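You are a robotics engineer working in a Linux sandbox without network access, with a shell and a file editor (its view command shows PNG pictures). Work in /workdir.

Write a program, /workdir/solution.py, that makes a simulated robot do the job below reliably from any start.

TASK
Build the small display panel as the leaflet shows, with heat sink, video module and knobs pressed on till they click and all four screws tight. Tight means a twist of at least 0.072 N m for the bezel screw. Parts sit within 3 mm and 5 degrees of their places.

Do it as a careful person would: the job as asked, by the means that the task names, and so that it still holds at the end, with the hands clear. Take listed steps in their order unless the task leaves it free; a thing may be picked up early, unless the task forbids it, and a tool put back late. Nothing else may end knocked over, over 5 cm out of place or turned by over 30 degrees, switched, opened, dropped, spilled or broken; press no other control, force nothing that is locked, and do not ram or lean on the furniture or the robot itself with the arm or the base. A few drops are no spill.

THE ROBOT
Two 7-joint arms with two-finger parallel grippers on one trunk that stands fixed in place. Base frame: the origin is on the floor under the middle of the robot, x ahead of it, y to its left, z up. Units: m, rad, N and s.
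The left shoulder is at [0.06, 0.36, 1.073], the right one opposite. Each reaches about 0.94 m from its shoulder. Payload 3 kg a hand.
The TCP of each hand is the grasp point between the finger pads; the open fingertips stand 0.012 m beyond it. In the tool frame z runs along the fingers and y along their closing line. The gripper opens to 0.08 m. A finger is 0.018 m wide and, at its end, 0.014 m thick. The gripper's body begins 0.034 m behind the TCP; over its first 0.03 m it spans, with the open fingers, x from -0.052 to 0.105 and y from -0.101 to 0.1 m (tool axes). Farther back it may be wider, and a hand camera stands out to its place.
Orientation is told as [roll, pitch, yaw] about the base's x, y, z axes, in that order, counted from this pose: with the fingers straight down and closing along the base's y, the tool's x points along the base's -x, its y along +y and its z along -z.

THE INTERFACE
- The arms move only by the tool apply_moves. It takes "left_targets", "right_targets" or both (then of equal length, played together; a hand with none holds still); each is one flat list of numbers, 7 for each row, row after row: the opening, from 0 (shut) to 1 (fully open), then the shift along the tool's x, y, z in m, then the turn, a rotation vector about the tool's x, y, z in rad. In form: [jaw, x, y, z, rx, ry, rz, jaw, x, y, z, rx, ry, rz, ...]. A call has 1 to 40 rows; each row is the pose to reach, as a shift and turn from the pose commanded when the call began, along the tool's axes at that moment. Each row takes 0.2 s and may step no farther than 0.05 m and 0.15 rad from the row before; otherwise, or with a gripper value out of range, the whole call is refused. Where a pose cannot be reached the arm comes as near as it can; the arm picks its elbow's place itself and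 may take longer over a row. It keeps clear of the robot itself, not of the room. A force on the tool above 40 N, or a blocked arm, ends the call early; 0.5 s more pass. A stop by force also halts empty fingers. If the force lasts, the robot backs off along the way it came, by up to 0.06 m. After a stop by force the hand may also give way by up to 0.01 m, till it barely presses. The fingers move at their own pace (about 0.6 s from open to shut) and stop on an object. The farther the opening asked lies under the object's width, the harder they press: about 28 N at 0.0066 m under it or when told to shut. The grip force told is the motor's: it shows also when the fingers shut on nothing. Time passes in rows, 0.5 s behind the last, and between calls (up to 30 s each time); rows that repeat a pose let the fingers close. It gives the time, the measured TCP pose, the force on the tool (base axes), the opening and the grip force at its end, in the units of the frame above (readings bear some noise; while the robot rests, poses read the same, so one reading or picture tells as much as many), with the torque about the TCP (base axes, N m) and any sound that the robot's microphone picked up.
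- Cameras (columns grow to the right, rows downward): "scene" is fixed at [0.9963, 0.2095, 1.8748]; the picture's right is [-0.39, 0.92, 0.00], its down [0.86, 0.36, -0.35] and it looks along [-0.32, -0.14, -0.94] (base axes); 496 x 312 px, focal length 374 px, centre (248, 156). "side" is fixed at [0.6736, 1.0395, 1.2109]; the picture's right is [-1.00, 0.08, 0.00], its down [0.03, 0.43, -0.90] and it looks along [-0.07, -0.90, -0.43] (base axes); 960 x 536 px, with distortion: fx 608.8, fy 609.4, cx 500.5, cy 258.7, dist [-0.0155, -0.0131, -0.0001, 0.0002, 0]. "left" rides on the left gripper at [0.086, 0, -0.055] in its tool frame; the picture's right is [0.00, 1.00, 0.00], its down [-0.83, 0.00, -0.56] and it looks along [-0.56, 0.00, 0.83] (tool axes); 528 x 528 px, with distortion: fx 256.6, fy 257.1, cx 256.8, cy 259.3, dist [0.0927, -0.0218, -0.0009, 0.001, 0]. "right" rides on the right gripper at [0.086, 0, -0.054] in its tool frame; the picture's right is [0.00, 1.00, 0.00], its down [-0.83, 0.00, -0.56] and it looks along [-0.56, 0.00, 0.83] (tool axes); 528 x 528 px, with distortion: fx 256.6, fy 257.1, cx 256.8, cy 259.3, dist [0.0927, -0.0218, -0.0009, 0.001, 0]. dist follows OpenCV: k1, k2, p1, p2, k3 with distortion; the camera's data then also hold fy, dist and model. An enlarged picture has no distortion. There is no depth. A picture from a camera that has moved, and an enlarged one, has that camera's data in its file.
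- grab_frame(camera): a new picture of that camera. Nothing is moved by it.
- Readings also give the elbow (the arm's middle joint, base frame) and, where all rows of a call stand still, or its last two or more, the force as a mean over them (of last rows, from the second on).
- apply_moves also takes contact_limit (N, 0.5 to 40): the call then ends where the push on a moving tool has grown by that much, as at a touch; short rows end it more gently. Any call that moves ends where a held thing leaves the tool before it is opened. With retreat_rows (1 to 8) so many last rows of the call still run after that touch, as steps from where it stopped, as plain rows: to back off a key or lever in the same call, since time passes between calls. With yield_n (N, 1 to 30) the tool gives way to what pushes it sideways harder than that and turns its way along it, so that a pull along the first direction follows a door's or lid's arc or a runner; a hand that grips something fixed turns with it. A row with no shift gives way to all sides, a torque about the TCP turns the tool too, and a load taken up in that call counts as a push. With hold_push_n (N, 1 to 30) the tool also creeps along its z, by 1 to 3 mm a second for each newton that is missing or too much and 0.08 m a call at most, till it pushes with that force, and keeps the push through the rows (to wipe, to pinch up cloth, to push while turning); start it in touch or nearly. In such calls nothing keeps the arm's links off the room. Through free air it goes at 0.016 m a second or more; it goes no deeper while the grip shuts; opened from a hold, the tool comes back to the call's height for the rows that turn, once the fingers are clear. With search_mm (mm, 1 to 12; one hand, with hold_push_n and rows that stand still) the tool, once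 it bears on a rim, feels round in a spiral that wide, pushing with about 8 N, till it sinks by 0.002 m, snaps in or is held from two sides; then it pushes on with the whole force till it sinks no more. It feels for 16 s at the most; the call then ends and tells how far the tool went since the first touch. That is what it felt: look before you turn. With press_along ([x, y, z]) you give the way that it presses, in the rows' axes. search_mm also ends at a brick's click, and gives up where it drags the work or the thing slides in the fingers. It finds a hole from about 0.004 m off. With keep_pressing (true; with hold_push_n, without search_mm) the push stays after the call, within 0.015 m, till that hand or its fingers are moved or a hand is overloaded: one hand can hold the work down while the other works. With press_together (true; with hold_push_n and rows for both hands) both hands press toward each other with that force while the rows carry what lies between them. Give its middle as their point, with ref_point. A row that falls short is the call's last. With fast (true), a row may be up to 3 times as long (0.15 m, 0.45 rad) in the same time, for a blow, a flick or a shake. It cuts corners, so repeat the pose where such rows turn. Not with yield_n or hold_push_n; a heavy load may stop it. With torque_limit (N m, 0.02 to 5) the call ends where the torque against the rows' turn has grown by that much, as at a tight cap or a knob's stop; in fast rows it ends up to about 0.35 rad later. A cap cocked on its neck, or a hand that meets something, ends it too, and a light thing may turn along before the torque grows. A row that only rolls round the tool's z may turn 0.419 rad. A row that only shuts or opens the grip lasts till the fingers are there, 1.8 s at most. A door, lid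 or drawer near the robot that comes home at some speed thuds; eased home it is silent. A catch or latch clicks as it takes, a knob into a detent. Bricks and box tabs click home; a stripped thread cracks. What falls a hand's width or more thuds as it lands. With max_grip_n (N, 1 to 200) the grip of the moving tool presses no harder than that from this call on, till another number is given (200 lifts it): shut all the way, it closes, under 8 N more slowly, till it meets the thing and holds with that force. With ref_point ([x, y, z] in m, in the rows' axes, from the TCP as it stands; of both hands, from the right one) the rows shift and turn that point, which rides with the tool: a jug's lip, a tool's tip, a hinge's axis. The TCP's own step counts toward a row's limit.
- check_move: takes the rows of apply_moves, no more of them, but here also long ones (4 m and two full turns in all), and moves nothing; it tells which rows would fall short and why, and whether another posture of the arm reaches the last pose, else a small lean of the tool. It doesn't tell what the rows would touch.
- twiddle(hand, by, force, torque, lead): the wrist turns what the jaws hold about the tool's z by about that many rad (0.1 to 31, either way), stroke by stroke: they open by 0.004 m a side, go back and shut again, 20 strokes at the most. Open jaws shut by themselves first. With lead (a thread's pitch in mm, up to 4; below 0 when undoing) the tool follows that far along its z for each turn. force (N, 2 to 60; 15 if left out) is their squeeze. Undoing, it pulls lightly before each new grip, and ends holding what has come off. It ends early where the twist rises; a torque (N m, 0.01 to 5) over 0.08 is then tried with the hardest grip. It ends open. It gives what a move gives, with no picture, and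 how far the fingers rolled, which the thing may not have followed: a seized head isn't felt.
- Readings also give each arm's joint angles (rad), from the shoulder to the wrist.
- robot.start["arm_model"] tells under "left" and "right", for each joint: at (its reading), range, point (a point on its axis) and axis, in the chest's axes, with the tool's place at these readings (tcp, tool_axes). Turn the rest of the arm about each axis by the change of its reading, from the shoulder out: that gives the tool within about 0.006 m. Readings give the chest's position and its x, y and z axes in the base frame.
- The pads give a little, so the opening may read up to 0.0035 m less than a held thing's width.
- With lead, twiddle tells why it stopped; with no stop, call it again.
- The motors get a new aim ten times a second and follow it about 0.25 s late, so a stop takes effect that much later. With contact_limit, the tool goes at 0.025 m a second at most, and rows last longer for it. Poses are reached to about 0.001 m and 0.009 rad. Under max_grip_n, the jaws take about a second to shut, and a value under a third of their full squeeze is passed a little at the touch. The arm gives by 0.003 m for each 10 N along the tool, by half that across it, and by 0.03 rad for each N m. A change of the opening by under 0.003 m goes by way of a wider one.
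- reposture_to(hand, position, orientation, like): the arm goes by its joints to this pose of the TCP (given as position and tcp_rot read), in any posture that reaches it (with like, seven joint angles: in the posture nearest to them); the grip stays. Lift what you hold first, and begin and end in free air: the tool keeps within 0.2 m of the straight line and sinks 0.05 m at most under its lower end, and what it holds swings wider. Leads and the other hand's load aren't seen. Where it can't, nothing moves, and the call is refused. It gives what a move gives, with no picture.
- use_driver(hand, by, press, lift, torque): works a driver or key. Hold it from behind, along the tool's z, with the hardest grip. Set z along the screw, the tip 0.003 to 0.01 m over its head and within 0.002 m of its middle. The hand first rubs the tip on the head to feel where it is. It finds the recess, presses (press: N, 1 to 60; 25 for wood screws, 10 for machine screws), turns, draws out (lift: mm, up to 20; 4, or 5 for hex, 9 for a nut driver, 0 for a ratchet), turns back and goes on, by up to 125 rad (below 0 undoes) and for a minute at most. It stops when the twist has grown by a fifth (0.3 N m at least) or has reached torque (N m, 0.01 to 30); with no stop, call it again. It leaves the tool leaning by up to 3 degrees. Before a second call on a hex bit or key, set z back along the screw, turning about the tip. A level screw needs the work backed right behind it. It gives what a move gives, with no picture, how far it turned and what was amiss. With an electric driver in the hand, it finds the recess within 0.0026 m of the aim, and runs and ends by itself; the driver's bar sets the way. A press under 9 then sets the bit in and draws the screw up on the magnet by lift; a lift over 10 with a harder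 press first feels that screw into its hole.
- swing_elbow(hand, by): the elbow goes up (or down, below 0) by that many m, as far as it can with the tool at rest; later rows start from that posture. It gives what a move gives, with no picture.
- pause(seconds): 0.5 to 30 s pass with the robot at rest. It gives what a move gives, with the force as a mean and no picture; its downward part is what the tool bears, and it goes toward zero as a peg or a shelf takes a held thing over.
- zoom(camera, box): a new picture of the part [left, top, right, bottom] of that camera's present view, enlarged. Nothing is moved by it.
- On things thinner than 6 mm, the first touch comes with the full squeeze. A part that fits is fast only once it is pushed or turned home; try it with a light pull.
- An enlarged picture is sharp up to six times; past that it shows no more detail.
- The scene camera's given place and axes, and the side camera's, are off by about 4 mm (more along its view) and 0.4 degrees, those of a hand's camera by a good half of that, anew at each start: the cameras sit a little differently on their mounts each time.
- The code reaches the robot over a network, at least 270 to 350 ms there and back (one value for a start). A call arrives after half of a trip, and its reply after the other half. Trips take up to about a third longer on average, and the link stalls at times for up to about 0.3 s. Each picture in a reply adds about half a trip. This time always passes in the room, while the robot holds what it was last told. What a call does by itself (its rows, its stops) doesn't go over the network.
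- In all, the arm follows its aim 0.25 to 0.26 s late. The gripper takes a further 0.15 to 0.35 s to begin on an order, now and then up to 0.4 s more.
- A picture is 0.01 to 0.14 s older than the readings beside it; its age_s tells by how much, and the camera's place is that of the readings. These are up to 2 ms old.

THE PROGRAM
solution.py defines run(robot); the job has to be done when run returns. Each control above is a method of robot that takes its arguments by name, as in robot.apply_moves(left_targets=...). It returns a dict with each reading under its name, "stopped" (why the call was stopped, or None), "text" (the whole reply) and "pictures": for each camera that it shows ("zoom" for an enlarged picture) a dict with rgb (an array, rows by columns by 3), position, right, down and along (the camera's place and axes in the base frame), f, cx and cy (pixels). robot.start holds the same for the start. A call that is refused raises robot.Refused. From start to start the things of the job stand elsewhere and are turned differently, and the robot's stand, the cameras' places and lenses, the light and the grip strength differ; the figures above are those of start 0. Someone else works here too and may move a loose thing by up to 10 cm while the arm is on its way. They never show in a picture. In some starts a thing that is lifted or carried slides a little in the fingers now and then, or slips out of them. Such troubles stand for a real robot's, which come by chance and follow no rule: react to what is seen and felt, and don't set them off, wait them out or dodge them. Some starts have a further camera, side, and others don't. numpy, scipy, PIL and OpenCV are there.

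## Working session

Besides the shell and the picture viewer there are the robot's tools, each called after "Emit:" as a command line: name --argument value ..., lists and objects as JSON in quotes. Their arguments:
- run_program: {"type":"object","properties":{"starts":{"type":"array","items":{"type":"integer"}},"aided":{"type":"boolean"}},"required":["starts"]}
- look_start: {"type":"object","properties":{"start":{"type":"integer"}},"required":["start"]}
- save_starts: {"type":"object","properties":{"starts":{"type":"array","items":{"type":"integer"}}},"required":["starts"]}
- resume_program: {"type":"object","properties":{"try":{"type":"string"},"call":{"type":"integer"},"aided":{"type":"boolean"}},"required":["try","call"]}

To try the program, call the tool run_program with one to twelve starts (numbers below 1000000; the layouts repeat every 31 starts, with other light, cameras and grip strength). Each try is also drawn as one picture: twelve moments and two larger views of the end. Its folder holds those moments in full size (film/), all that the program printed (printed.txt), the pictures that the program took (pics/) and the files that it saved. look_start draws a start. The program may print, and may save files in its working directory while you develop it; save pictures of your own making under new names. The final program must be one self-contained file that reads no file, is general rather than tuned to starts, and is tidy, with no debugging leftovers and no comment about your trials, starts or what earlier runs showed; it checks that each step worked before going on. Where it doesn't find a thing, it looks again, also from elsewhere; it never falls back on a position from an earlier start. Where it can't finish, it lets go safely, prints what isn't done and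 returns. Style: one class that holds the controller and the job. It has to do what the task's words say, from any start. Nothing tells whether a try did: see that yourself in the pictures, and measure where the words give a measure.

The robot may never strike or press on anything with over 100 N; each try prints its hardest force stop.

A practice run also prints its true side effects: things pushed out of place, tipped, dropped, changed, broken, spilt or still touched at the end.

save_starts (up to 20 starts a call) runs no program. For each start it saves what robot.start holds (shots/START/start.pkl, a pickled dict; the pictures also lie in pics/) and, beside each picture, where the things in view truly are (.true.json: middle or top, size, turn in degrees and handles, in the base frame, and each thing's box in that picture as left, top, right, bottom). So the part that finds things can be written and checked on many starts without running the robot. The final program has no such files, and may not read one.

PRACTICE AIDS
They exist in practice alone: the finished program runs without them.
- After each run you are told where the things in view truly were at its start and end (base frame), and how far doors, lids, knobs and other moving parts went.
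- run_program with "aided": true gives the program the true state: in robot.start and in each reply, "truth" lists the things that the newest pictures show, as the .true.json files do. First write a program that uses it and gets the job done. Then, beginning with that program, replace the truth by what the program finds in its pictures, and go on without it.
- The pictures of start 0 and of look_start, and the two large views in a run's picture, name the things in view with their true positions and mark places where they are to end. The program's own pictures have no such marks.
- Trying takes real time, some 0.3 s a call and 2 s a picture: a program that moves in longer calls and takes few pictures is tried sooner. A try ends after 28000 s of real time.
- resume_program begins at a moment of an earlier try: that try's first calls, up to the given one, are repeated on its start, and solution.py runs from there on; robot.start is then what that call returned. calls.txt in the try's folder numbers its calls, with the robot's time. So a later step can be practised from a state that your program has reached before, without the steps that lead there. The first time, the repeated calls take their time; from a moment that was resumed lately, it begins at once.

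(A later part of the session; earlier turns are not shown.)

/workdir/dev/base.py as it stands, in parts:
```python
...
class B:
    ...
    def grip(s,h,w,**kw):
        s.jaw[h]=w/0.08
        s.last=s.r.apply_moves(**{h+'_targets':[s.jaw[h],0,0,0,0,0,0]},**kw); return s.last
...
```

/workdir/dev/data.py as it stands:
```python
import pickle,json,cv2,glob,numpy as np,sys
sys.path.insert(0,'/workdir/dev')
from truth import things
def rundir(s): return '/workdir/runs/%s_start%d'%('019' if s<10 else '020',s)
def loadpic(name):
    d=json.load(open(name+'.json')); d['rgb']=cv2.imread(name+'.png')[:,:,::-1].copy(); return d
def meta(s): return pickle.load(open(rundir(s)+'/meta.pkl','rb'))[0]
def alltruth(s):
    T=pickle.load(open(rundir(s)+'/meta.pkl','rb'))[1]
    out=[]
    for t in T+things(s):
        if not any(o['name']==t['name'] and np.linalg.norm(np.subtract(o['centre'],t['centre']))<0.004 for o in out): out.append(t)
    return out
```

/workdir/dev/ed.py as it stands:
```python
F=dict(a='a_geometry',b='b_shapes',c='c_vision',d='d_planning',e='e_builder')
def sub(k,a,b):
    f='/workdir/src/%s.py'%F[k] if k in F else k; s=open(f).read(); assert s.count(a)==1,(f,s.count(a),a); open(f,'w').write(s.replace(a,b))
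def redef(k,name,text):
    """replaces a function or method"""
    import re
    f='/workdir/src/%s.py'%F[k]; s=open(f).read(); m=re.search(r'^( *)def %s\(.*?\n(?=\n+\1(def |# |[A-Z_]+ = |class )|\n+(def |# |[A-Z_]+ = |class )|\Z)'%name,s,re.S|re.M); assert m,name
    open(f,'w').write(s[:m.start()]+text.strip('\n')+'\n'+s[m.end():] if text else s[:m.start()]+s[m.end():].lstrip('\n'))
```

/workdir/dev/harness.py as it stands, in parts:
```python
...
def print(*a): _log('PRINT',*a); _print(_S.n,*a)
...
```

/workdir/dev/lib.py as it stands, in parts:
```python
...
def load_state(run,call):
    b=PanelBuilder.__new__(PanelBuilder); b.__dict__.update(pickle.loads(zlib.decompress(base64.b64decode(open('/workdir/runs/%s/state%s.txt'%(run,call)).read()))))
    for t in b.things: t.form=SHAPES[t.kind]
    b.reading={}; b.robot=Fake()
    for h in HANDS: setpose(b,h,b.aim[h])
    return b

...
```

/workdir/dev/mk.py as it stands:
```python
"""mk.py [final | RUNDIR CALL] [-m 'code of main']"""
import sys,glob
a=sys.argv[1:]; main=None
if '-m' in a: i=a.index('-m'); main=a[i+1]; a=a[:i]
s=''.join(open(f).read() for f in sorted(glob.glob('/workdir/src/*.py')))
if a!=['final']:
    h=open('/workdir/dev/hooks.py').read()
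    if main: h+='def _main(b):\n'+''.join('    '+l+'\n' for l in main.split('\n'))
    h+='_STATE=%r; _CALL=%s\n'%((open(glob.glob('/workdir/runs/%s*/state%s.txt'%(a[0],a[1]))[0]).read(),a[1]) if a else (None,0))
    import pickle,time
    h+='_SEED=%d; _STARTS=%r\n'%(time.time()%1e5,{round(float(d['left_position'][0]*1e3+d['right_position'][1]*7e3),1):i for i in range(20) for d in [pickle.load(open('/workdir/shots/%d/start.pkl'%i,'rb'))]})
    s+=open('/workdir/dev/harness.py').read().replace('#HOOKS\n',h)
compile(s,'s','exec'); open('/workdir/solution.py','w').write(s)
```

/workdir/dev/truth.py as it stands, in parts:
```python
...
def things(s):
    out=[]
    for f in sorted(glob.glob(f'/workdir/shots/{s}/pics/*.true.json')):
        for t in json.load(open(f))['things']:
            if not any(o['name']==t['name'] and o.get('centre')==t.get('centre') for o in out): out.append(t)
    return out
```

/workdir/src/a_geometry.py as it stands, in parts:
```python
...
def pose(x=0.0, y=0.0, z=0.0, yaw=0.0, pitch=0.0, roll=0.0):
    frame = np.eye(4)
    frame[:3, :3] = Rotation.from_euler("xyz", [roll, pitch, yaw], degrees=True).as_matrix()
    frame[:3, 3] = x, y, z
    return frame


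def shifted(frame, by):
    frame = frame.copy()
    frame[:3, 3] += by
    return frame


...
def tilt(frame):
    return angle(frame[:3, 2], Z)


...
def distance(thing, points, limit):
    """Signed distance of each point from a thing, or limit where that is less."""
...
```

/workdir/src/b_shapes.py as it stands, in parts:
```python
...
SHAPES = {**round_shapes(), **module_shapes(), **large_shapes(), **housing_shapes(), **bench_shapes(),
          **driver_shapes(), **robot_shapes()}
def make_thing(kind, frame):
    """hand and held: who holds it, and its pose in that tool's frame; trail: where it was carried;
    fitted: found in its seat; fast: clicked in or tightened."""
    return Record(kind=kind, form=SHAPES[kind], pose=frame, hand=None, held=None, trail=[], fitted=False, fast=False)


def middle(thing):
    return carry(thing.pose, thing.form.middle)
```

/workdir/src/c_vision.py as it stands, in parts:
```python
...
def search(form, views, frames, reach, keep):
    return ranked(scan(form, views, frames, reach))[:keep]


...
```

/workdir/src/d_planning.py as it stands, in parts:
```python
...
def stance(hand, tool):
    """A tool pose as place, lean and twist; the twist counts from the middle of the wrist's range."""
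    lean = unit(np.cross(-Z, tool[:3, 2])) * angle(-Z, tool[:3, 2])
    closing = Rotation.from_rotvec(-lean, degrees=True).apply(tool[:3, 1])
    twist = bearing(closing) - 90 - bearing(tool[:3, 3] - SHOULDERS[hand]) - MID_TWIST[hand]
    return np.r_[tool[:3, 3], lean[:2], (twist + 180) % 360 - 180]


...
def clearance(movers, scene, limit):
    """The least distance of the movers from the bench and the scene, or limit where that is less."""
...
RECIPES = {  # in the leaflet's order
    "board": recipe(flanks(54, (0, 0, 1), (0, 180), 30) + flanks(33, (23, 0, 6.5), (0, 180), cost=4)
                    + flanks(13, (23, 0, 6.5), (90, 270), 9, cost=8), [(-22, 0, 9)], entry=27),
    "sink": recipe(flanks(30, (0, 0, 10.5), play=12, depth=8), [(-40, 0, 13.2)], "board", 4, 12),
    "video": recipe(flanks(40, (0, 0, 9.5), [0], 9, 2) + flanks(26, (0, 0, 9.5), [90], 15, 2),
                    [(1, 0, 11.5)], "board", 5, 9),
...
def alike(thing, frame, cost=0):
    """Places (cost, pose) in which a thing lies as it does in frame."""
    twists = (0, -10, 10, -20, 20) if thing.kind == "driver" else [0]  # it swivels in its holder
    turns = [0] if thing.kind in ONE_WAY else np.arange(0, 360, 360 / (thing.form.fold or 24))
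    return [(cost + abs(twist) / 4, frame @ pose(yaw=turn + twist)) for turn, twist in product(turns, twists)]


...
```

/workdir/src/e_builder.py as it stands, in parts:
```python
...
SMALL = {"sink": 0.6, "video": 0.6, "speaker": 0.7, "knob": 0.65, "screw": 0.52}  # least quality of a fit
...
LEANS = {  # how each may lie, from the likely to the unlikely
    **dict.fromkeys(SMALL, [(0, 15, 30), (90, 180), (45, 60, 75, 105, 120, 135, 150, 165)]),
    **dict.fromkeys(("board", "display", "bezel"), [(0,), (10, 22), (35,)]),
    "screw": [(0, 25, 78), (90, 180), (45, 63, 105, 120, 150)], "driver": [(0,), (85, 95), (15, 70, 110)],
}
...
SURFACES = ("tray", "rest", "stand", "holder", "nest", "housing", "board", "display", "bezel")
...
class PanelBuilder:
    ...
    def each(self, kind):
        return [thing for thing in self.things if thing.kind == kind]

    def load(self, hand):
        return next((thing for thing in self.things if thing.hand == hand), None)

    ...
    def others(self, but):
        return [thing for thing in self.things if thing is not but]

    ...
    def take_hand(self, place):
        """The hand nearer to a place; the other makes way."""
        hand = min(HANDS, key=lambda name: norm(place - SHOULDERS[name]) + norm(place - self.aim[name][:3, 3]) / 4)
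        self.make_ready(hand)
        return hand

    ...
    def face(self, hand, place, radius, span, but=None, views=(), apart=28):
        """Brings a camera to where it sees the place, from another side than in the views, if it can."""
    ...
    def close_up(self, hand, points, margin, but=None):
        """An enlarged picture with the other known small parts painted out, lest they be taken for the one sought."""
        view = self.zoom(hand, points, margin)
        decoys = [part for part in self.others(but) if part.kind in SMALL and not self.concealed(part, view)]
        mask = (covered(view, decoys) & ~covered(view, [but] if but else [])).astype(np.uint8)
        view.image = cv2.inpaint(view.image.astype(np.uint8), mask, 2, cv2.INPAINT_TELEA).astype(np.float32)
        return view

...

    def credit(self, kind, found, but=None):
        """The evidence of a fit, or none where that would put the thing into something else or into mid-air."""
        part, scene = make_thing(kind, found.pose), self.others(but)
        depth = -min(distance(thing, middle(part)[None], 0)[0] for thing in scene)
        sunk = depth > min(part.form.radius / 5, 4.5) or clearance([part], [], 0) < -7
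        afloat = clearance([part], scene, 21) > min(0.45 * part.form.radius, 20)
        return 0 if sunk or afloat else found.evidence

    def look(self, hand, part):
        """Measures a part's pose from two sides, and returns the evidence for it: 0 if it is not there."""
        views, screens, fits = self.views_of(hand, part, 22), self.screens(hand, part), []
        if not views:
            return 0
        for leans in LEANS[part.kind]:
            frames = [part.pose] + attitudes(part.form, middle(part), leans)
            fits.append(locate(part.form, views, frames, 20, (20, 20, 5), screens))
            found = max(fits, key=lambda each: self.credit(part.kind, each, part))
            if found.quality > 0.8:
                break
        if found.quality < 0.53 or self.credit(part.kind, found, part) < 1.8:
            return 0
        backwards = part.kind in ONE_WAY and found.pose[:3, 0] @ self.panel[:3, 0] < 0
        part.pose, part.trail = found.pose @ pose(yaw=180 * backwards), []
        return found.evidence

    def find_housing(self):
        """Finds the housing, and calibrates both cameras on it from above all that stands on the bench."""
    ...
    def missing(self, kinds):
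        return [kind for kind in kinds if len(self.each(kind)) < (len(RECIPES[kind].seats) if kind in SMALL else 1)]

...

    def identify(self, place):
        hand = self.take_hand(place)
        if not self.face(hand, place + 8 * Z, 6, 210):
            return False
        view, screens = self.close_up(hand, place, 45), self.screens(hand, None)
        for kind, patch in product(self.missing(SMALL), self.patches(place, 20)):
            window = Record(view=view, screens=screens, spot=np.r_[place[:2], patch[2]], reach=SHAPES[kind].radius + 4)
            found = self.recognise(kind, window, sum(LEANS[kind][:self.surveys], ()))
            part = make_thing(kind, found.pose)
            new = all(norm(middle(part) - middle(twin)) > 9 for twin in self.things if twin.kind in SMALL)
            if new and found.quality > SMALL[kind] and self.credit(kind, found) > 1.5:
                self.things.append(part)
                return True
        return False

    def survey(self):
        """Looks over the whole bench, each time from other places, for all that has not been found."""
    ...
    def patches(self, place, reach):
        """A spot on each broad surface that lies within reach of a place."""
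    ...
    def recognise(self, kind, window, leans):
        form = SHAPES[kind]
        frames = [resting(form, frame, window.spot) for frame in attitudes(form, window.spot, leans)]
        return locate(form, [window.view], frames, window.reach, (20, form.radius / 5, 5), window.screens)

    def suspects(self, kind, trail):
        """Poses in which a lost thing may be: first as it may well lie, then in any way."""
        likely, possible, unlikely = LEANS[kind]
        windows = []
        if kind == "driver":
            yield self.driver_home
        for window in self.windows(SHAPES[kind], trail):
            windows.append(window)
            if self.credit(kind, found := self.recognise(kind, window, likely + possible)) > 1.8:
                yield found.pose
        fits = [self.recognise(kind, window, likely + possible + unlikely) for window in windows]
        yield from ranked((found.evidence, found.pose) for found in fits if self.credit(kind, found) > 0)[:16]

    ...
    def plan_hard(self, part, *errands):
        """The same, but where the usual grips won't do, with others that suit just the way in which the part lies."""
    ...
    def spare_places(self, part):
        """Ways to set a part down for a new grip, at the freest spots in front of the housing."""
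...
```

View /workdir/pics/m.png

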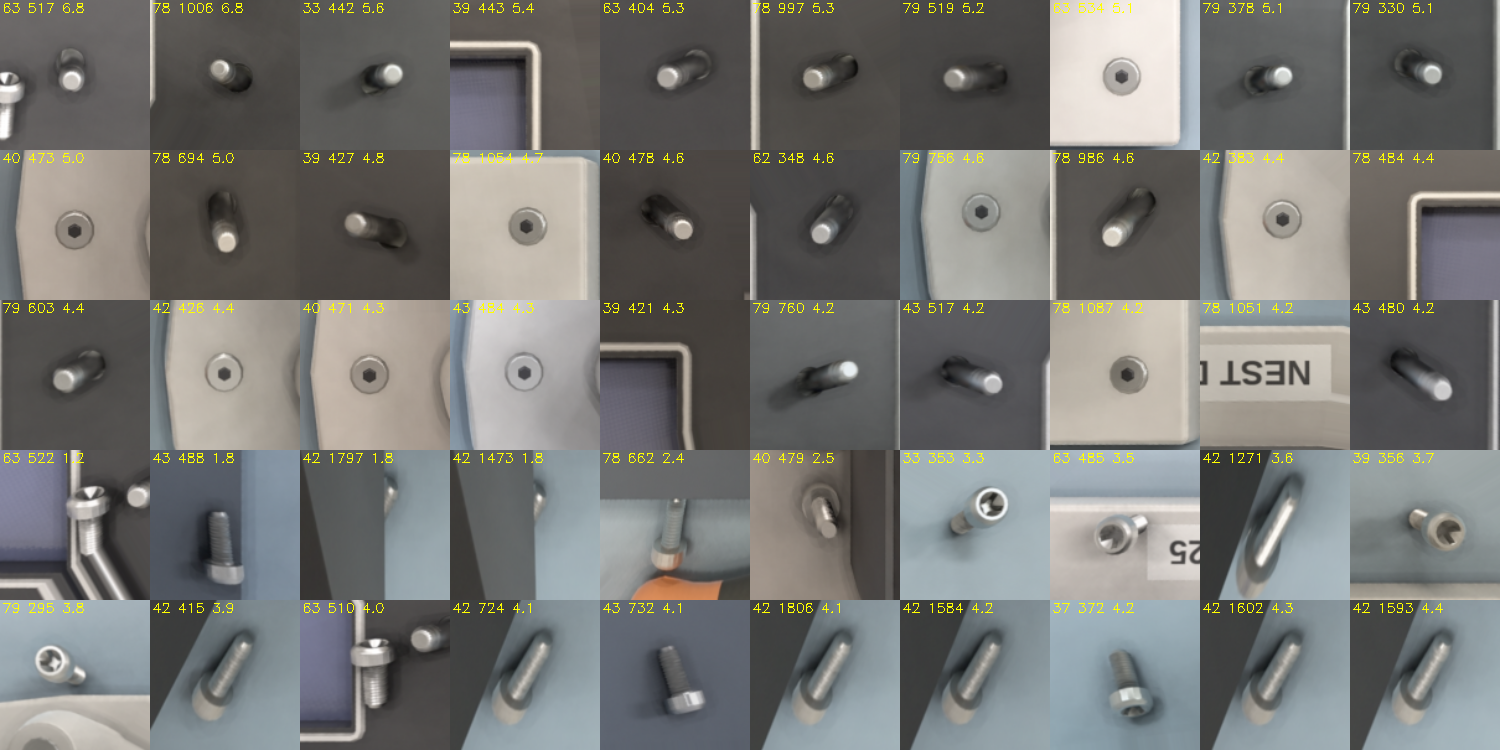

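```bash
cd /workdir/dev; cat > feat2.py <<'EOF'
from lib import *
R=pickle.load(open('windows2.pkl','rb'))
for name,sel in dict(bench=lambda d:d.spot[2]<741,other=lambda d:d.spot[2]>=741).items():
    A=[d for d in R if sel(d)]
    for t in (0.01,0.5,1,1.4,1.8): print(name,t,'real',sum(d.credit>t for d in A if d.real),'/',sum(d.real and d.credit!=0 for d in A),'phantom',sum(d.credit>t for d in A if not d.real),'/',len(A))
EOF
python3 feat2.py; ./lg 039_start78 395 1400 | grep -v -E 'identify nothing|plan None|gauge|NO q' | cut -c1-135 | head -120
```

```text
bench 0.01 real 32 / 34 phantom 103 / 521
bench 0.5 real 32 / 34 phantom 61 / 521
bench 1 real 31 / 34 phantom 28 / 521
bench 1.4 real 28 / 34 phantom 16 / 521
bench 1.8 real 22 / 34 phantom 4 / 521
other 0.01 real 26 / 26 phantom 263 / 634
other 0.5 real 25 / 26 phantom 189 / 634
other 1 real 21 / 26 phantom 115 / 634
other 1.4 real 21 / 26 phantom 59 / 634
other 1.8 real 17 / 26 phantom 21 / 634
 396  884 look screw right ok q0.73 e4.2 rel (-109.7 -43.0 38.0 y-140.9 t2.2) T-err [ 0.6 -0.3 -1.2] tilt 0 foot 793 
 397  884 install ('screw', '=========', 'saved 397') cpu 5
 403  897 !! install the screw is not where it was
 409  908 look screw right ok q0.72 e3.1 rel (35.7 -147.7 -8.9 y-89.3 t117.4) T-err [-0.2  0.8 -1.5] tilt 78 foot 736 
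 527 1098 look screw right ok q0.69 e3.1 rel (32.7 -146.3 -12.2 y-63.0 t87.2) T-err [ 1.1  0.4 -0.8] tilt 78 foot 736 
 533 1111 look screw right ok q0.63 e2.3 rel (96.4 -1.2 40.1 y88.0 t6.5) T-err [154.1 -60.1  58.9] tilt 78 foot 736 cpu 5
 547 1137 look screw right ok q0.72 e3.0 rel (34.0 -147.1 -9.3 y-10.3 t103.9) T-err [ 0.3 -0.2 -0.1] tilt 78 foot 736 
 557 1159 look screw right ok q0.70 e2.2 rel (59.2 -23.9 44.1 y164.2 t93.6) T-err [130.9 -30.3  54.6] tilt 78 foot 736 cpu 5
 621 1263 identify screw q0.72 e2.1 (598.2 -48.8 744.5 y30.2 t94.1) 
 621 1263 survey ([], 'saved 621') 
 621 1263 hunt screw -> screw (598.2 -48.8 744.5 y30.2 t94.1) cpu 127
 625 1267 look screw right ok q0.87 e5.6 rel (134.4 -193.8 -14.5 y115.0 t1.1) T-err [ 0.7 -0.8 -0.6] tilt 0 foot 740 
 625 1267 plan screw right w9 cost -0.5 grip 0 pick [-0.9 -0.7  1.6] 
 629 1271    .mv right 4 z 761.8 F [ 0.2 -0.4 -0.3] w 15.6   
 630 1277 close_on w 7.6 hover q0.81 e4.5 off [0.11 1.05 0.97|-0.0 -0.1 0.1] 
 634 1283 has_slid screw False q0.91 e5.4 [0.06 -1.28 -0.68|2.6 -1.4 4.8] T-err [-0.7 -0.5 -0.4] tilt 3 foot 814 at [-0.  0. -3.] 
 637 1287    .mv right 3 z 822.8 F [-0.2  0.2 -0.9] w 7.6  r5 touch 
 638 1289    .mv right 8 3 z 815.3 F [-0.9 -0.3  0.9] w 7.5  r8 sank 
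 640 1299 install ('screw', '', 'saved 640') cpu 131
 646 1306 look screw right ok q0.83 e5.9 rel (110.1 42.0 37.7 y96.7 t2.3) T-err [ 0.4 -0.4 -1.5] tilt 0 foot 793 
 647 1306 install ('screw', '=========', 'saved 647') 
 653 1317 look screw right ok q0.79 e4.6 rel (529.2 12.0 -15.2 y106.1 t1.3) T-err [ 0.2 -0.5 -1.4] tilt 0 foot 740 cpu 5
 653 1317 plan screw right w9 cost 4.9 grip 0 pick [-0.7  1.1  0.4] 
 657 1326    .mv right 4 z 760.4 F [-0.5  0.1 -0.6] w 15.8   
 658 1332 close_on w 7.7 hover q0.84 e4.9 off [-0.76 -0.90 0.21|0.1 -0.2 -0.2] 
 661 1333 INJECTED screw w 0.0
 661 1333    .mv right z 793.1 F [ 0.2 -0.4 -0.2] w 0.0  the held thing left the tool 
 661 1339 !! install the screw slipped out of the fingers
 669 1348 look screw right ok q0.83 e4.4 rel (369.3 -5.0 -10.9 y72.3 t86.0) T-err [ 0.5 -1.3  0.6] tilt 78 foot 736 
 669 1348 hunt screw -> screw (740.7 -377.8 743.1 y-17.6 t86.0) 
 675 1360 look screw right ok q0.68 e2.9 rel (37.2 -145.9 -14.2 y51.4 t77.5) T-err [ 0.9 -0.7 -1.5] tilt 78 foot 736 cpu 5
 675 1360 plan screw right w9 cost 21.4 grip 77 pick [  0.1   0.  -55.2] 
 679 1393    .mv right 4 z 752.9 F [-0.4  0.9 -0.9] w 15.9   
 680 1399 close_on w 7.7 hover q0.71 e2.5 off [-0.29 0.36 0.03|-0.2 0.3 0.3] 
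 685 1409 INJECTED screw w 0.0
 685 1409    .mv right z 842.7 F [-0.1  0.2  0.1] w 0.0 thud the held thing left the tool 
 685 1412 !! install the screw slipped out of the fingers
 749 1492 look screw right ok q0.71 e1.9 rel (11.1 -37.3 40.4 y89.8 t77.0) T-err [  11.2 -118.8   -4.9] tilt 0 foot 793 
 816 1582 look screw right ok q0.73 e2.9 rel (-22.1 -23.8 42.0 y-46.0 t91.7) T-err [ 17.1 -77.6  -5.3] tilt 0 foot 793 
 830 1634 look screw right ok q0.66 e1.8 rel (14.1 -22.5 42.9 y104.3 t105.1) T-err [  16.8 -114.2   -6.1] tilt 0 foot 793 cpu 5
 842 1658 look screw right ok q0.72 e3.0 rel (-67.0 -10.9 49.1 y-143.1 t119.8) T-err [ 23.4 -38.3  -1.9] tilt 0 foot 793 cpu 5
 860 1695 look screw right ok q0.72 e2.9 rel (-56.4 -24.7 48.0 y77.5 t104.4) T-err [ 17.4 -43.6  -1. ] tilt 0 foot 793 
 864 1704 look screw right ok q0.68 e1.9 rel (-58.6 -23.9 44.7 y-3.9 t91.0) T-err [ 17.8 -41.1  -2.5] tilt 0 foot 793 
 876 1731 look screw right ok q0.70 e1.8 rel (126.1 6.6 15.2 y-90.0 t178.6) T-err [-35.1 -15.7 -39.6] tilt 0 foot 793 
 884 1747 look screw right ok q0.70 e2.4 rel (60.3 -23.7 43.2 y-161.0 t90.1) T-err [-65.   42.4  -3.8] tilt 0 foot 793 
 968 1886 survey (['screw'], 'saved 968') cpu 8
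 968 1886 hunt screw -> screw (733.9 58.5 803.0 y127.0 t119.8) cpu 165
 976 1899 look screw left ok q0.68 e2.3 rel (-75.9 -12.2 52.2 y-35.9 t117.7) T-err [ 21.8 -33.7   1.5] tilt 0 foot 793 
 981 1939    .mv left 3 z 815.2 F [-0.2 -0.8  0.7] w 49.7   
 981 1942 !! drag the screw is not to be got at
 981 1942 !! set_aside the screw is not to be got at
 981 1942 !! install the screw is not to be got at
1005 1969 look screw left ok q0.72 e3.0 rel (-61.8 -19.5 51.6 y106.7 t118.0) T-err [ 19.2 -39.7   0.9] tilt 0 foot 793 
1111 2109 look screw left ok q0.71 e2.7 rel (70.2 -11.9 49.5 y-31.2 t120.2) T-err [-61.1  37.2  -1.5] tilt 0 foot 793 
1151 2201 look screw left ok q0.78 e5.2 rel (-109.5 -41.8 39.9 y94.7 t3.9) T-err [-1.5  0.8  0.7] tilt 0 foot 793 
1151 2201 hunt screw -> screw (702.3 100.2 793.8 y4.7 t3.9) cpu 103
1155 2210 look screw left ok q0.78 e5.1 rel (-109.4 -41.5 39.5 y85.2 t3.6) T-err [-1.3  0.7  0.4] tilt 0 foot 793 
1156 2210 plan screw right w9 cost 8.5 grip 5 pick [   0.4   -2.5 -115.5] cpu 5
1163 2233    .mv right 4 z 817.4 F [-0.8 -0.1 -0.1] w 16.0   
1164 2239 close_on w 7.0 hover q0.82 e4.1 off [-0.73 -0.29 1.49|-0.1 0.1 0.1] 
1169 2250 has_slid screw False q0.96 e5.7 [0.16 -0.45 0.67|0.6 -0.6 14.4] T-err [-0.3 -1.2  0.2] tilt 1 foot 815 at [ 4. -2. -5.] 
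1172 2254    .mv right 3 z 818.2 F [-0.2 -0.5 -2. ] w 7.0  r8 touch 
1174 2260 install ('screw', '', 'saved 1174') cpu 114
1180 2267 look screw right ok q0.88 e6.6 rel (108.1 -41.5 37.8 y97.5 t1.7) T-err [ 0.3 -0.1 -1.4] tilt 0 foot 793 
1181 2267 install ('screw', '=========', 'saved 1181') 
1187 2278 look screw right ok q0.89 e4.8 rel (368.7 -4.5 -11.7 y79.8 t82.9) T-err [ 0.1 -0.7  0.3] tilt 78 foot 736 
1187 2278 plan screw right w9 cost 38.7 grip 84 pick [ -0.3  -0.9 138.7] 
1192 2315    .mv right 4 z 763.4 F [-0.1 -0.6 -0.6] w 18.0  r12 touch 
1192 2319 !! set_aside the fingers met something at the screw
1192 2319 !! install the fingers met something at the screw
1200 2331 look screw right ok q0.89 e4.7 rel (368.5 -4.0 -13.0 y78.5 t79.6) T-err [ 0.5 -0.6 -0.6] tilt 78 foot 736 
1200 2331 plan screw right w9 cost 37.2 grip 80 pick [  0.    0.  -39.8] 
1204 2364    .mv right 4 z 754.0 F [ 0.2 -0.1  0.3] w 18.0   
1205 2369 close_on w 7.8 hover q0.92 e3.8 off [0.41 -0.88 0.61|0.1 -0.1 0.2] 
1211 2383 has_slid screw False q0.89 e3.2 [0.02 0.02 0.04|0.2 -1.1 -0.7] T-err [-0.6  0.3 -1.8] tilt 79 foot 751 at [-0.  2. 94.] 
1213 2385    .mv right 3 z 753.8 F [-0.6 -0.5 -0.2] w 7.8  r6 touch 
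1215 2391 set_aside (153.9 -153.9 -13.5 y-119.4 t77.8) cpu 18
1215 2391 install ('screw', '', 'saved 1215') cpu 35
1221 2398 look screw right ok q0.79 e3.6 rel (154.5 -152.8 -13.5 y-117.2 t77.1) T-err [ 0.3 -0.1 -0.8] tilt 78 foot 736 
1221 2398 plan screw right w9 cost 33.6 grip 77 pick [ 0.1  0.1 85.6] 
1225 2433    .mv right 4 z 752.7 F [ 0.1 -0.2  0.4] w 15.7   
1226 2439 close_on w 7.8 hover q0.82 e3.1 off [0.44 -0.59 -0.98|0.1 0.0 0.1] 
1230 2444 has_slid screw False q0.79 e2.5 [0.17 0.26 -0.63|-1.0 -0.1 1.5] T-err [-0.6 -0.  -2. ] tilt 79 foot 752 at [  0.  -1. 113.] 
1232 2446    .mv right 3 z 752.7 F [ 0.   0.8 -0.2] w 7.8  r6 touch 
1234 2452 set_aside (150.5 -152.6 -13.1 y-88.5 t78.3) cpu 27
1234 2452 install ('screw', '', 'saved 1234') cpu 57
1238 2456 look screw right ok q0.77 e3.6 rel (151.6 -151.4 -13.9 y-89.7 t75.1) T-err [-0.1  0.2 -0.9] tilt 78 foot 736 
1238 2456 plan screw right w9 cost 32.6 grip 75 pick [  0.    0.2 -65.9] 
1242 2492    .mv right 4 z 753.4 F [ 0.1  0.1 -0.1] w 15.8   
1243 2497 close_on w 8.1 hover q0.71 e2.5 off [-0.12 1.24 -0.30|0.1 0.0 -0.1] 
1247 2501 has_slid screw True q0.82 e3.4 [-1.59 -0.59 -2.15|-1.4 -10.3 -0.8] T-err [ 1.4 -0.8 -1.2] tilt 87 foot 753 at [  0.  -3. -66.
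1250 2505 has_slid screw False q0.71 e2.3 [-0.45 0.08 0.32|-0.3 -0.6 -0.2] T-err [ 0.5 -0.9 -1.7] tilt 77 foot 752 at [ -1.   7. -67.] 
1252 2508    .mv right 3 z 754.2 F [1.  0.  1.3] w 8.1  r4 touch 
1254 2513 set_aside (149.3 -151.7 -13.6 y-90.3 t78.2) cpu 27
1254 2513 install ('screw', '', 'saved 1254') cpu 56
1260 2520 look screw right ok q0.76 e3.5 rel (148.3 -152.2 -13.9 y-91.1 t78.4) T-err [ 0.9  0.2 -1.3] tilt 78 foot 736 
1260 2520 plan screw right w9 cost 34.2 grip 78 pick [  0.   -0.1 -64.9] 
1264 2555    .mv right 4 z 752.5 F [-0.5  0.1 -0.1] w 15.9   
1265 2560 close_on w 8.1 hover q0.78 e3.3 off [-1.23 0.43 -0.63|0.2 -0.4 -0.2] 
1269 2564 has_slid screw False q0.71 e2.2 [-2.00 -2.37 2.95|2.9 8.9 7.7] T-err [ 1.1  0.  -1.7] tilt 78 foot 753 at [ -0.   1. -66.] 
1271 2567    .mv right 3 z 752.6 F [ 0.  -0.2  0.4] w 8.1  r7 touch 
1273 2572 set_aside (148.3 -151.9 -13.9 y-90.0 t78.0) cpu 27
1273 2572 install ('screw', '', 'saved 1273') cpu 55
1279 2579 look screw right ok q0.82 e4.9 rel (149.5 -152.3 -13.6 y83.9 t77.8) T-err [-0.1 -0.6 -1. ] tilt 78 foot 736 
1279 2579 plan screw right w9 cost 33.5 grip 78 pick [ -0.2   0.2 -67.5] 
1283 2614    .mv right 4 z 752.7 F [ 0.5  0.7 -0.3] w 16.1   
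1284 2619 close_on w 7.7 hover q0.77 e3.2 off [-0.92 1.54 -0.63|0.0 0.0 0.0] 
1288 2623 has_slid screw False q0.73 e2.5 [0.46 -1.19 -2.78|-0.0 1.4 2.7] T-err [-0.2  0.2 -3.1] tilt 78 foot 753 at [ -1.  -0. -66.] 
1290 2626    .mv right 3 z 752.8 F [ 0.  -0.2 -0.3] w 7.9  r6 touch 
1292 2631 set_aside (149.5 -151.9 -13.6 y90.0 t78.0) cpu 25
1292 2631 install ('screw', '', 'saved 1292') cpu 52
1298 2638 look screw right ok q0.76 e4.1 rel (150.2 -151.3 -13.8 y78.5 t78.3) T-err [ 0.9 -0.2 -1.3] tilt 78 foot 736 
1298 2638 plan screw right w9 cost 34.2 grip 79 pick [  0.1   0.2 -68.1] 
1302 2672    .mv right 4 z 753.1 F [-0.5  0.  -0.2] w 15.8   
1303 2678 close_on w 7.7 hover q0.77 e3.3 off [-0.74 -0.91 0.09|0.3 0.1 -0.0] 
1307 2682 has_slid screw False q0.67 e1.8 [2.68 -2.12 -0.02|-3.6 7.8 8.7] T-err [ 0.3 -0.3 -1.8] tilt 79 foot 752 at [ -2.   0. -66.] 
1309 2685    .mv right 3 z 753.1 F [ 1.  -0.1  1.6] w 7.7   
1311 2690 set_aside (150.2 -152.0 -14.0 y90.1 t78.1) cpu 27
1311 2690 install ('screw', '', 'saved 1311') cpu 56
1317 2697 look screw right ok q0.79 e4.5 rel (151.0 -152.4 -13.6 y91.8 t78.3) T-err [ 0.8 -0.3 -1. ] tilt 78 foot 736 
```

```bash
cd /workdir/runs; python3 - <<'EOF'
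import glob,re,collections,numpy as np
D=collections.defaultdict(list)
for f in sorted(glob.glob('03[5-9]*/log.txt')):
    for l in open(f):
        m=re.search(r'look (\w+) \w+ (\w+) q([\d.]+) e([-\d.]+) rel \(([-\d.]+) ([-\d.]+) ([-\d.]+) y[-\d.]+ t([\d.]+)\) (?:T-err \[([^\]]*)\])?',l)
        if m and m.group(1) in ('screw','knob','sink','video','speaker'):
            err=np.linalg.norm([float(x) for x in m.group(9).split()]) if m.group(9) else 99
            z=float(m.group(7))+8*np.cos(np.radians(float(m.group(8))))
            D[m.group(1),z<1,err<6].append((float(m.group(4)),float(m.group(3)),f[:-8],l.split()[0],round(err)))
for k,v in sorted(D.items()):
    v.sort(); print(k[0],'bench' if k[1] else 'other','real' if k[2] else 'phantom',len(v),[(a,q,e) for a,q,_,_,e in (v[:8] if k[2] else v[-8:])])
EOF
```

```text
knob other phantom 40 [(0.6, 0.63, 244), (0.8, 0.67, 82), (1.0, 0.6, 74), (1.0, 0.69, 160), (1.4, 0.6, 26), (1.5, 0.66, 6), (1.8, 0.79, 85), (2.3, 0.83, 198)]
knob other real 100 [(1.2, 0.59, 5), (1.4, 0.65, 2), (1.8, 0.63, 3), (2.0, 0.73, 2), (2.3, 0.81, 2), (2.3, 0.88, 3), (2.4, 0.61, 2), (2.4, 0.69, 3)]
knob bench phantom 11 [(0.0, 0.39, 51), (0.0, 0.46, 131), (0.0, 0.5, 379), (0.0, 0.62, 141), (0.0, 0.7, 528), (0.5, 0.6, 90), (1.1, 0.57, 13), (1.1, 0.58, 13)]
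knob bench real 96 [(2.0, 0.71, 4), (2.1, 0.73, 4), (2.2, 0.78, 6), (2.7, 0.79, 2), (2.8, 0.72, 1), (3.1, 0.83, 2), (3.2, 0.68, 4), (3.3, 0.67, 3)]
screw other phantom 166 [(3.0, 0.81, 172), (3.1, 0.72, 46), (3.1, 0.73, 9), (3.3, 0.74, 46), (3.3, 0.83, 172), (3.4, 0.76, 70), (3.4, 0.78, 47), (3.4, 0.83, 172)]
screw other real 189 [(2.3, 0.59, 1), (2.9, 0.6, 1), (3.0, 0.61, 1), (3.0, 0.69, 1), (3.2, 0.63, 1), (3.2, 0.65, 3), (3.2, 0.68, 1), (3.2, 0.71, 1)]
screw bench phantom 81 [(2.3, 0.91, 48), (2.3, 0.93, 85), (2.3, 0.93, 77), (2.4, 0.9, 86), (2.6, 0.93, 86), (2.8, 0.92, 86), (3.2, 0.83, 13), (3.3, 0.85, 17)]
screw bench real 250 [(1.6, 0.59, 2), (1.8, 0.59, 1), (2.6, 0.66, 1), (2.6, 0.66, 1), (2.6, 0.67, 2), (2.8, 0.6, 3), (2.8, 0.61, 3), (2.9, 0.61, 2)]
sink other phantom 8 [(0.2, 0.5, 62), (1.3, 0.58, 209), (2.1, 0.64, 79), (2.9, 0.71, 80), (2.9, 0.72, 57), (3.1, 0.97, 197), (3.3, 0.74, 74), (3.7, 0.81, 80)]
sink other real 43 [(3.7, 0.76, 1), (4.6, 0.88, 2), (4.8, 0.9, 1), (4.8, 0.94, 2), (5.0, 0.9, 1), (5.8, 0.88, 1), (6.0, 0.89, 1), (6.3, 0.71, 1)]
sink bench phantom 5 [(0.0, 0.02, 91), (0.0, 0.14, 55), (0.3, 0.5, 142), (2.2, 0.94, 104), (2.8, 0.87, 183)]
sink bench real 57 [(4.3, 0.82, 1), (4.4, 0.79, 0), (4.5, 0.84, 1), (5.1, 0.8, 0), (5.3, 0.77, 1), (5.6, 0.79, 1), (5.7, 0.84, 1), (6.4, 0.8, 2)]
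speaker other real 60 [(2.3, 0.78, 2), (2.4, 0.7, 0), (2.7, 0.73, 1), (2.7, 0.83, 1), (2.9, 0.84, 2), (2.9, 0.84, 1), (3.0, 0.83, 1), (3.1, 0.77, 1)]
speaker bench phantom 1 [(0.0, 0.29, 70)]
speaker bench real 42 [(2.7, 0.81, 2), (2.9, 0.77, 2), (3.1, 0.8, 2), (3.4, 0.77, 2), (3.5, 0.63, 1), (3.7, 0.79, 3), (4.1, 0.83, 3), (4.3, 0.85, 3)]
video other real 46 [(2.6, 0.69, 2), (3.4, 0.75, 1), (3.8, 0.78, 2), (4.3, 0.82, 1), (5.1, 0.87, 1), (5.1, 0.99, 1), (5.2, 0.78, 3), (5.4, 0.8, 1)]
video bench phantom 2 [(0.0, 0.0, 79), (0.0, 0.0, 87)]
video bench real 51 [(3.7, 0.77, 2), (4.1, 0.7, 1), (4.5, 0.83, 1), (5.5, 0.9, 1), (5.5, 0.93, 1), (5.5, 0.94, 1), (5.6, 0.97, 0), (5.7, 0.82, 1)]
```

```bash
cd /workdir/dev; python3 - <<'EOF'
from ed import *
redef('e','credit','''
    def credit(self, kind, found, but=None):
        """The evidence of a fit, or none where that would put the thing into something else or into mid-air."""
        part, scene = make_thing(kind, found.pose), self.others(but)
        depth = -min(distance(thing, middle(part)[None], 0)[0] for thing in scene)
        sunk = depth > min(part.form.radius / 5, 4.5) or clearance([part], [], 0) < -7
        afloat = clearance([part], scene, 21) > min(0.45 * part.form.radius, 20)
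        known = kind in SMALL and any(norm(middle(part) - middle(twin)) < 9 for twin in scene if twin.kind in SMALL)
        return 0 if sunk or afloat or known else found.evidence
''')
redef('e','identify','''
    def identify(self, place):
        hand = self.take_hand(place)
        if not self.face(hand, place + 8 * Z, 6, 210):
            return False
        view, screens = self.close_up(hand, place, 45), self.screens(hand, None)
        spots = [np.r_[place[:2], patch[2]] for patch in self.patches(place, 20)]
        for kind in self.missing(SMALL):
            windows = [Record(view=view, screens=screens, spot=spot, reach=SHAPES[kind].radius + 4) for spot in spots]
            fits = [self.recognise(kind, window, sum(LEANS[kind][:self.surveys], ())) for window in windows]
            found = max(fits, key=lambda each: self.credit(kind, each))
            if found.quality > SMALL[kind] and self.credit(kind, found) > 1.5:
                self.things.append(make_thing(kind, found.pose))
                return True
        return False
''')
sub('e','likely + possible)) > 1.8:','likely + possible)) > 1.2:')
sub('e','''        part.pose, part.trail = found.pose @ pose(yaw=180 * backwards), []
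''','''        part.pose, part.trail = found.pose @ pose(yaw=180 * backwards), []
        ground = [thing for thing in self.others(part) if thing.kind in SURFACES and tilt(part.pose) > 45]
        part.pose = shifted(part.pose, min(-clearance([part], ground, 0), 2.5) * Z)
''')
EOF
cat > t21.py <<'EOF'
from lib import *
b=load_state('039_start78',1292)
k=min(b.each('screw'),key=lambda t:-tilt(t.pose)); print(k.pose[:3,3],clearance([k],[],9))
k.pose=shifted(k.pose,-clearance([k],[],0)*Z)
seats=[b.panel@s for s in RECIPES['screw'].seats]
for seat in seats:
    places = [place for drop in (0,2,4) for place in alike(k, shifted(seat, drop * Z), 2 * drop)]
    p=b.plan_hard(k,places); print(seat[:3,3],p and (p.hand,p.effort,180-tilt(p.grip.frame),stance(p.hand,p.start@p.grip.frame)))
p=b.plan_hard(k,b.spare_places(k)); print(p and (p.hand,p.effort,180-tilt(p.grip.frame),stance(p.hand,p.start@p.grip.frame)))
EOF
python3 -u t21.py
```

```text
[ 592.92 -157.76  740.43] -1.9173530556769265
[ 702.87 -117.26  793.19] ('right', np.float64(14.774106926722101), np.float64(78.12570188528605), array([ 573.67, -157.78,  754.77,    0.01,    0.09,  -66.38]))
[ 786.87 -117.27  793.19] ('left', np.float64(22.99919565187018), np.float64(30.000000000198497), array([ 577.08, -157.77,  756.33,    0.06,  -48.04,  -89.91]))
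[702.9  100.74 793.19] ('right', np.float64(14.57573743786314), np.float64(77.86960407096775), array([ 573.74, -157.77,  754.83,   -0.01,   -0.17,  -66.45]))
[786.9  100.73 793.19] None
('left', np.float64(11.60651392935389), np.float64(30.000000000198497), array([ 577.08, -157.77,  756.33,    0.06,  -48.04,  -89.91]))
```

```bash
cd /workdir/dev; python3 mk.py; python3 -m pyflakes ../solution.py 2>&1 | head
```

```text
python3.13: No module named pyflakes
```

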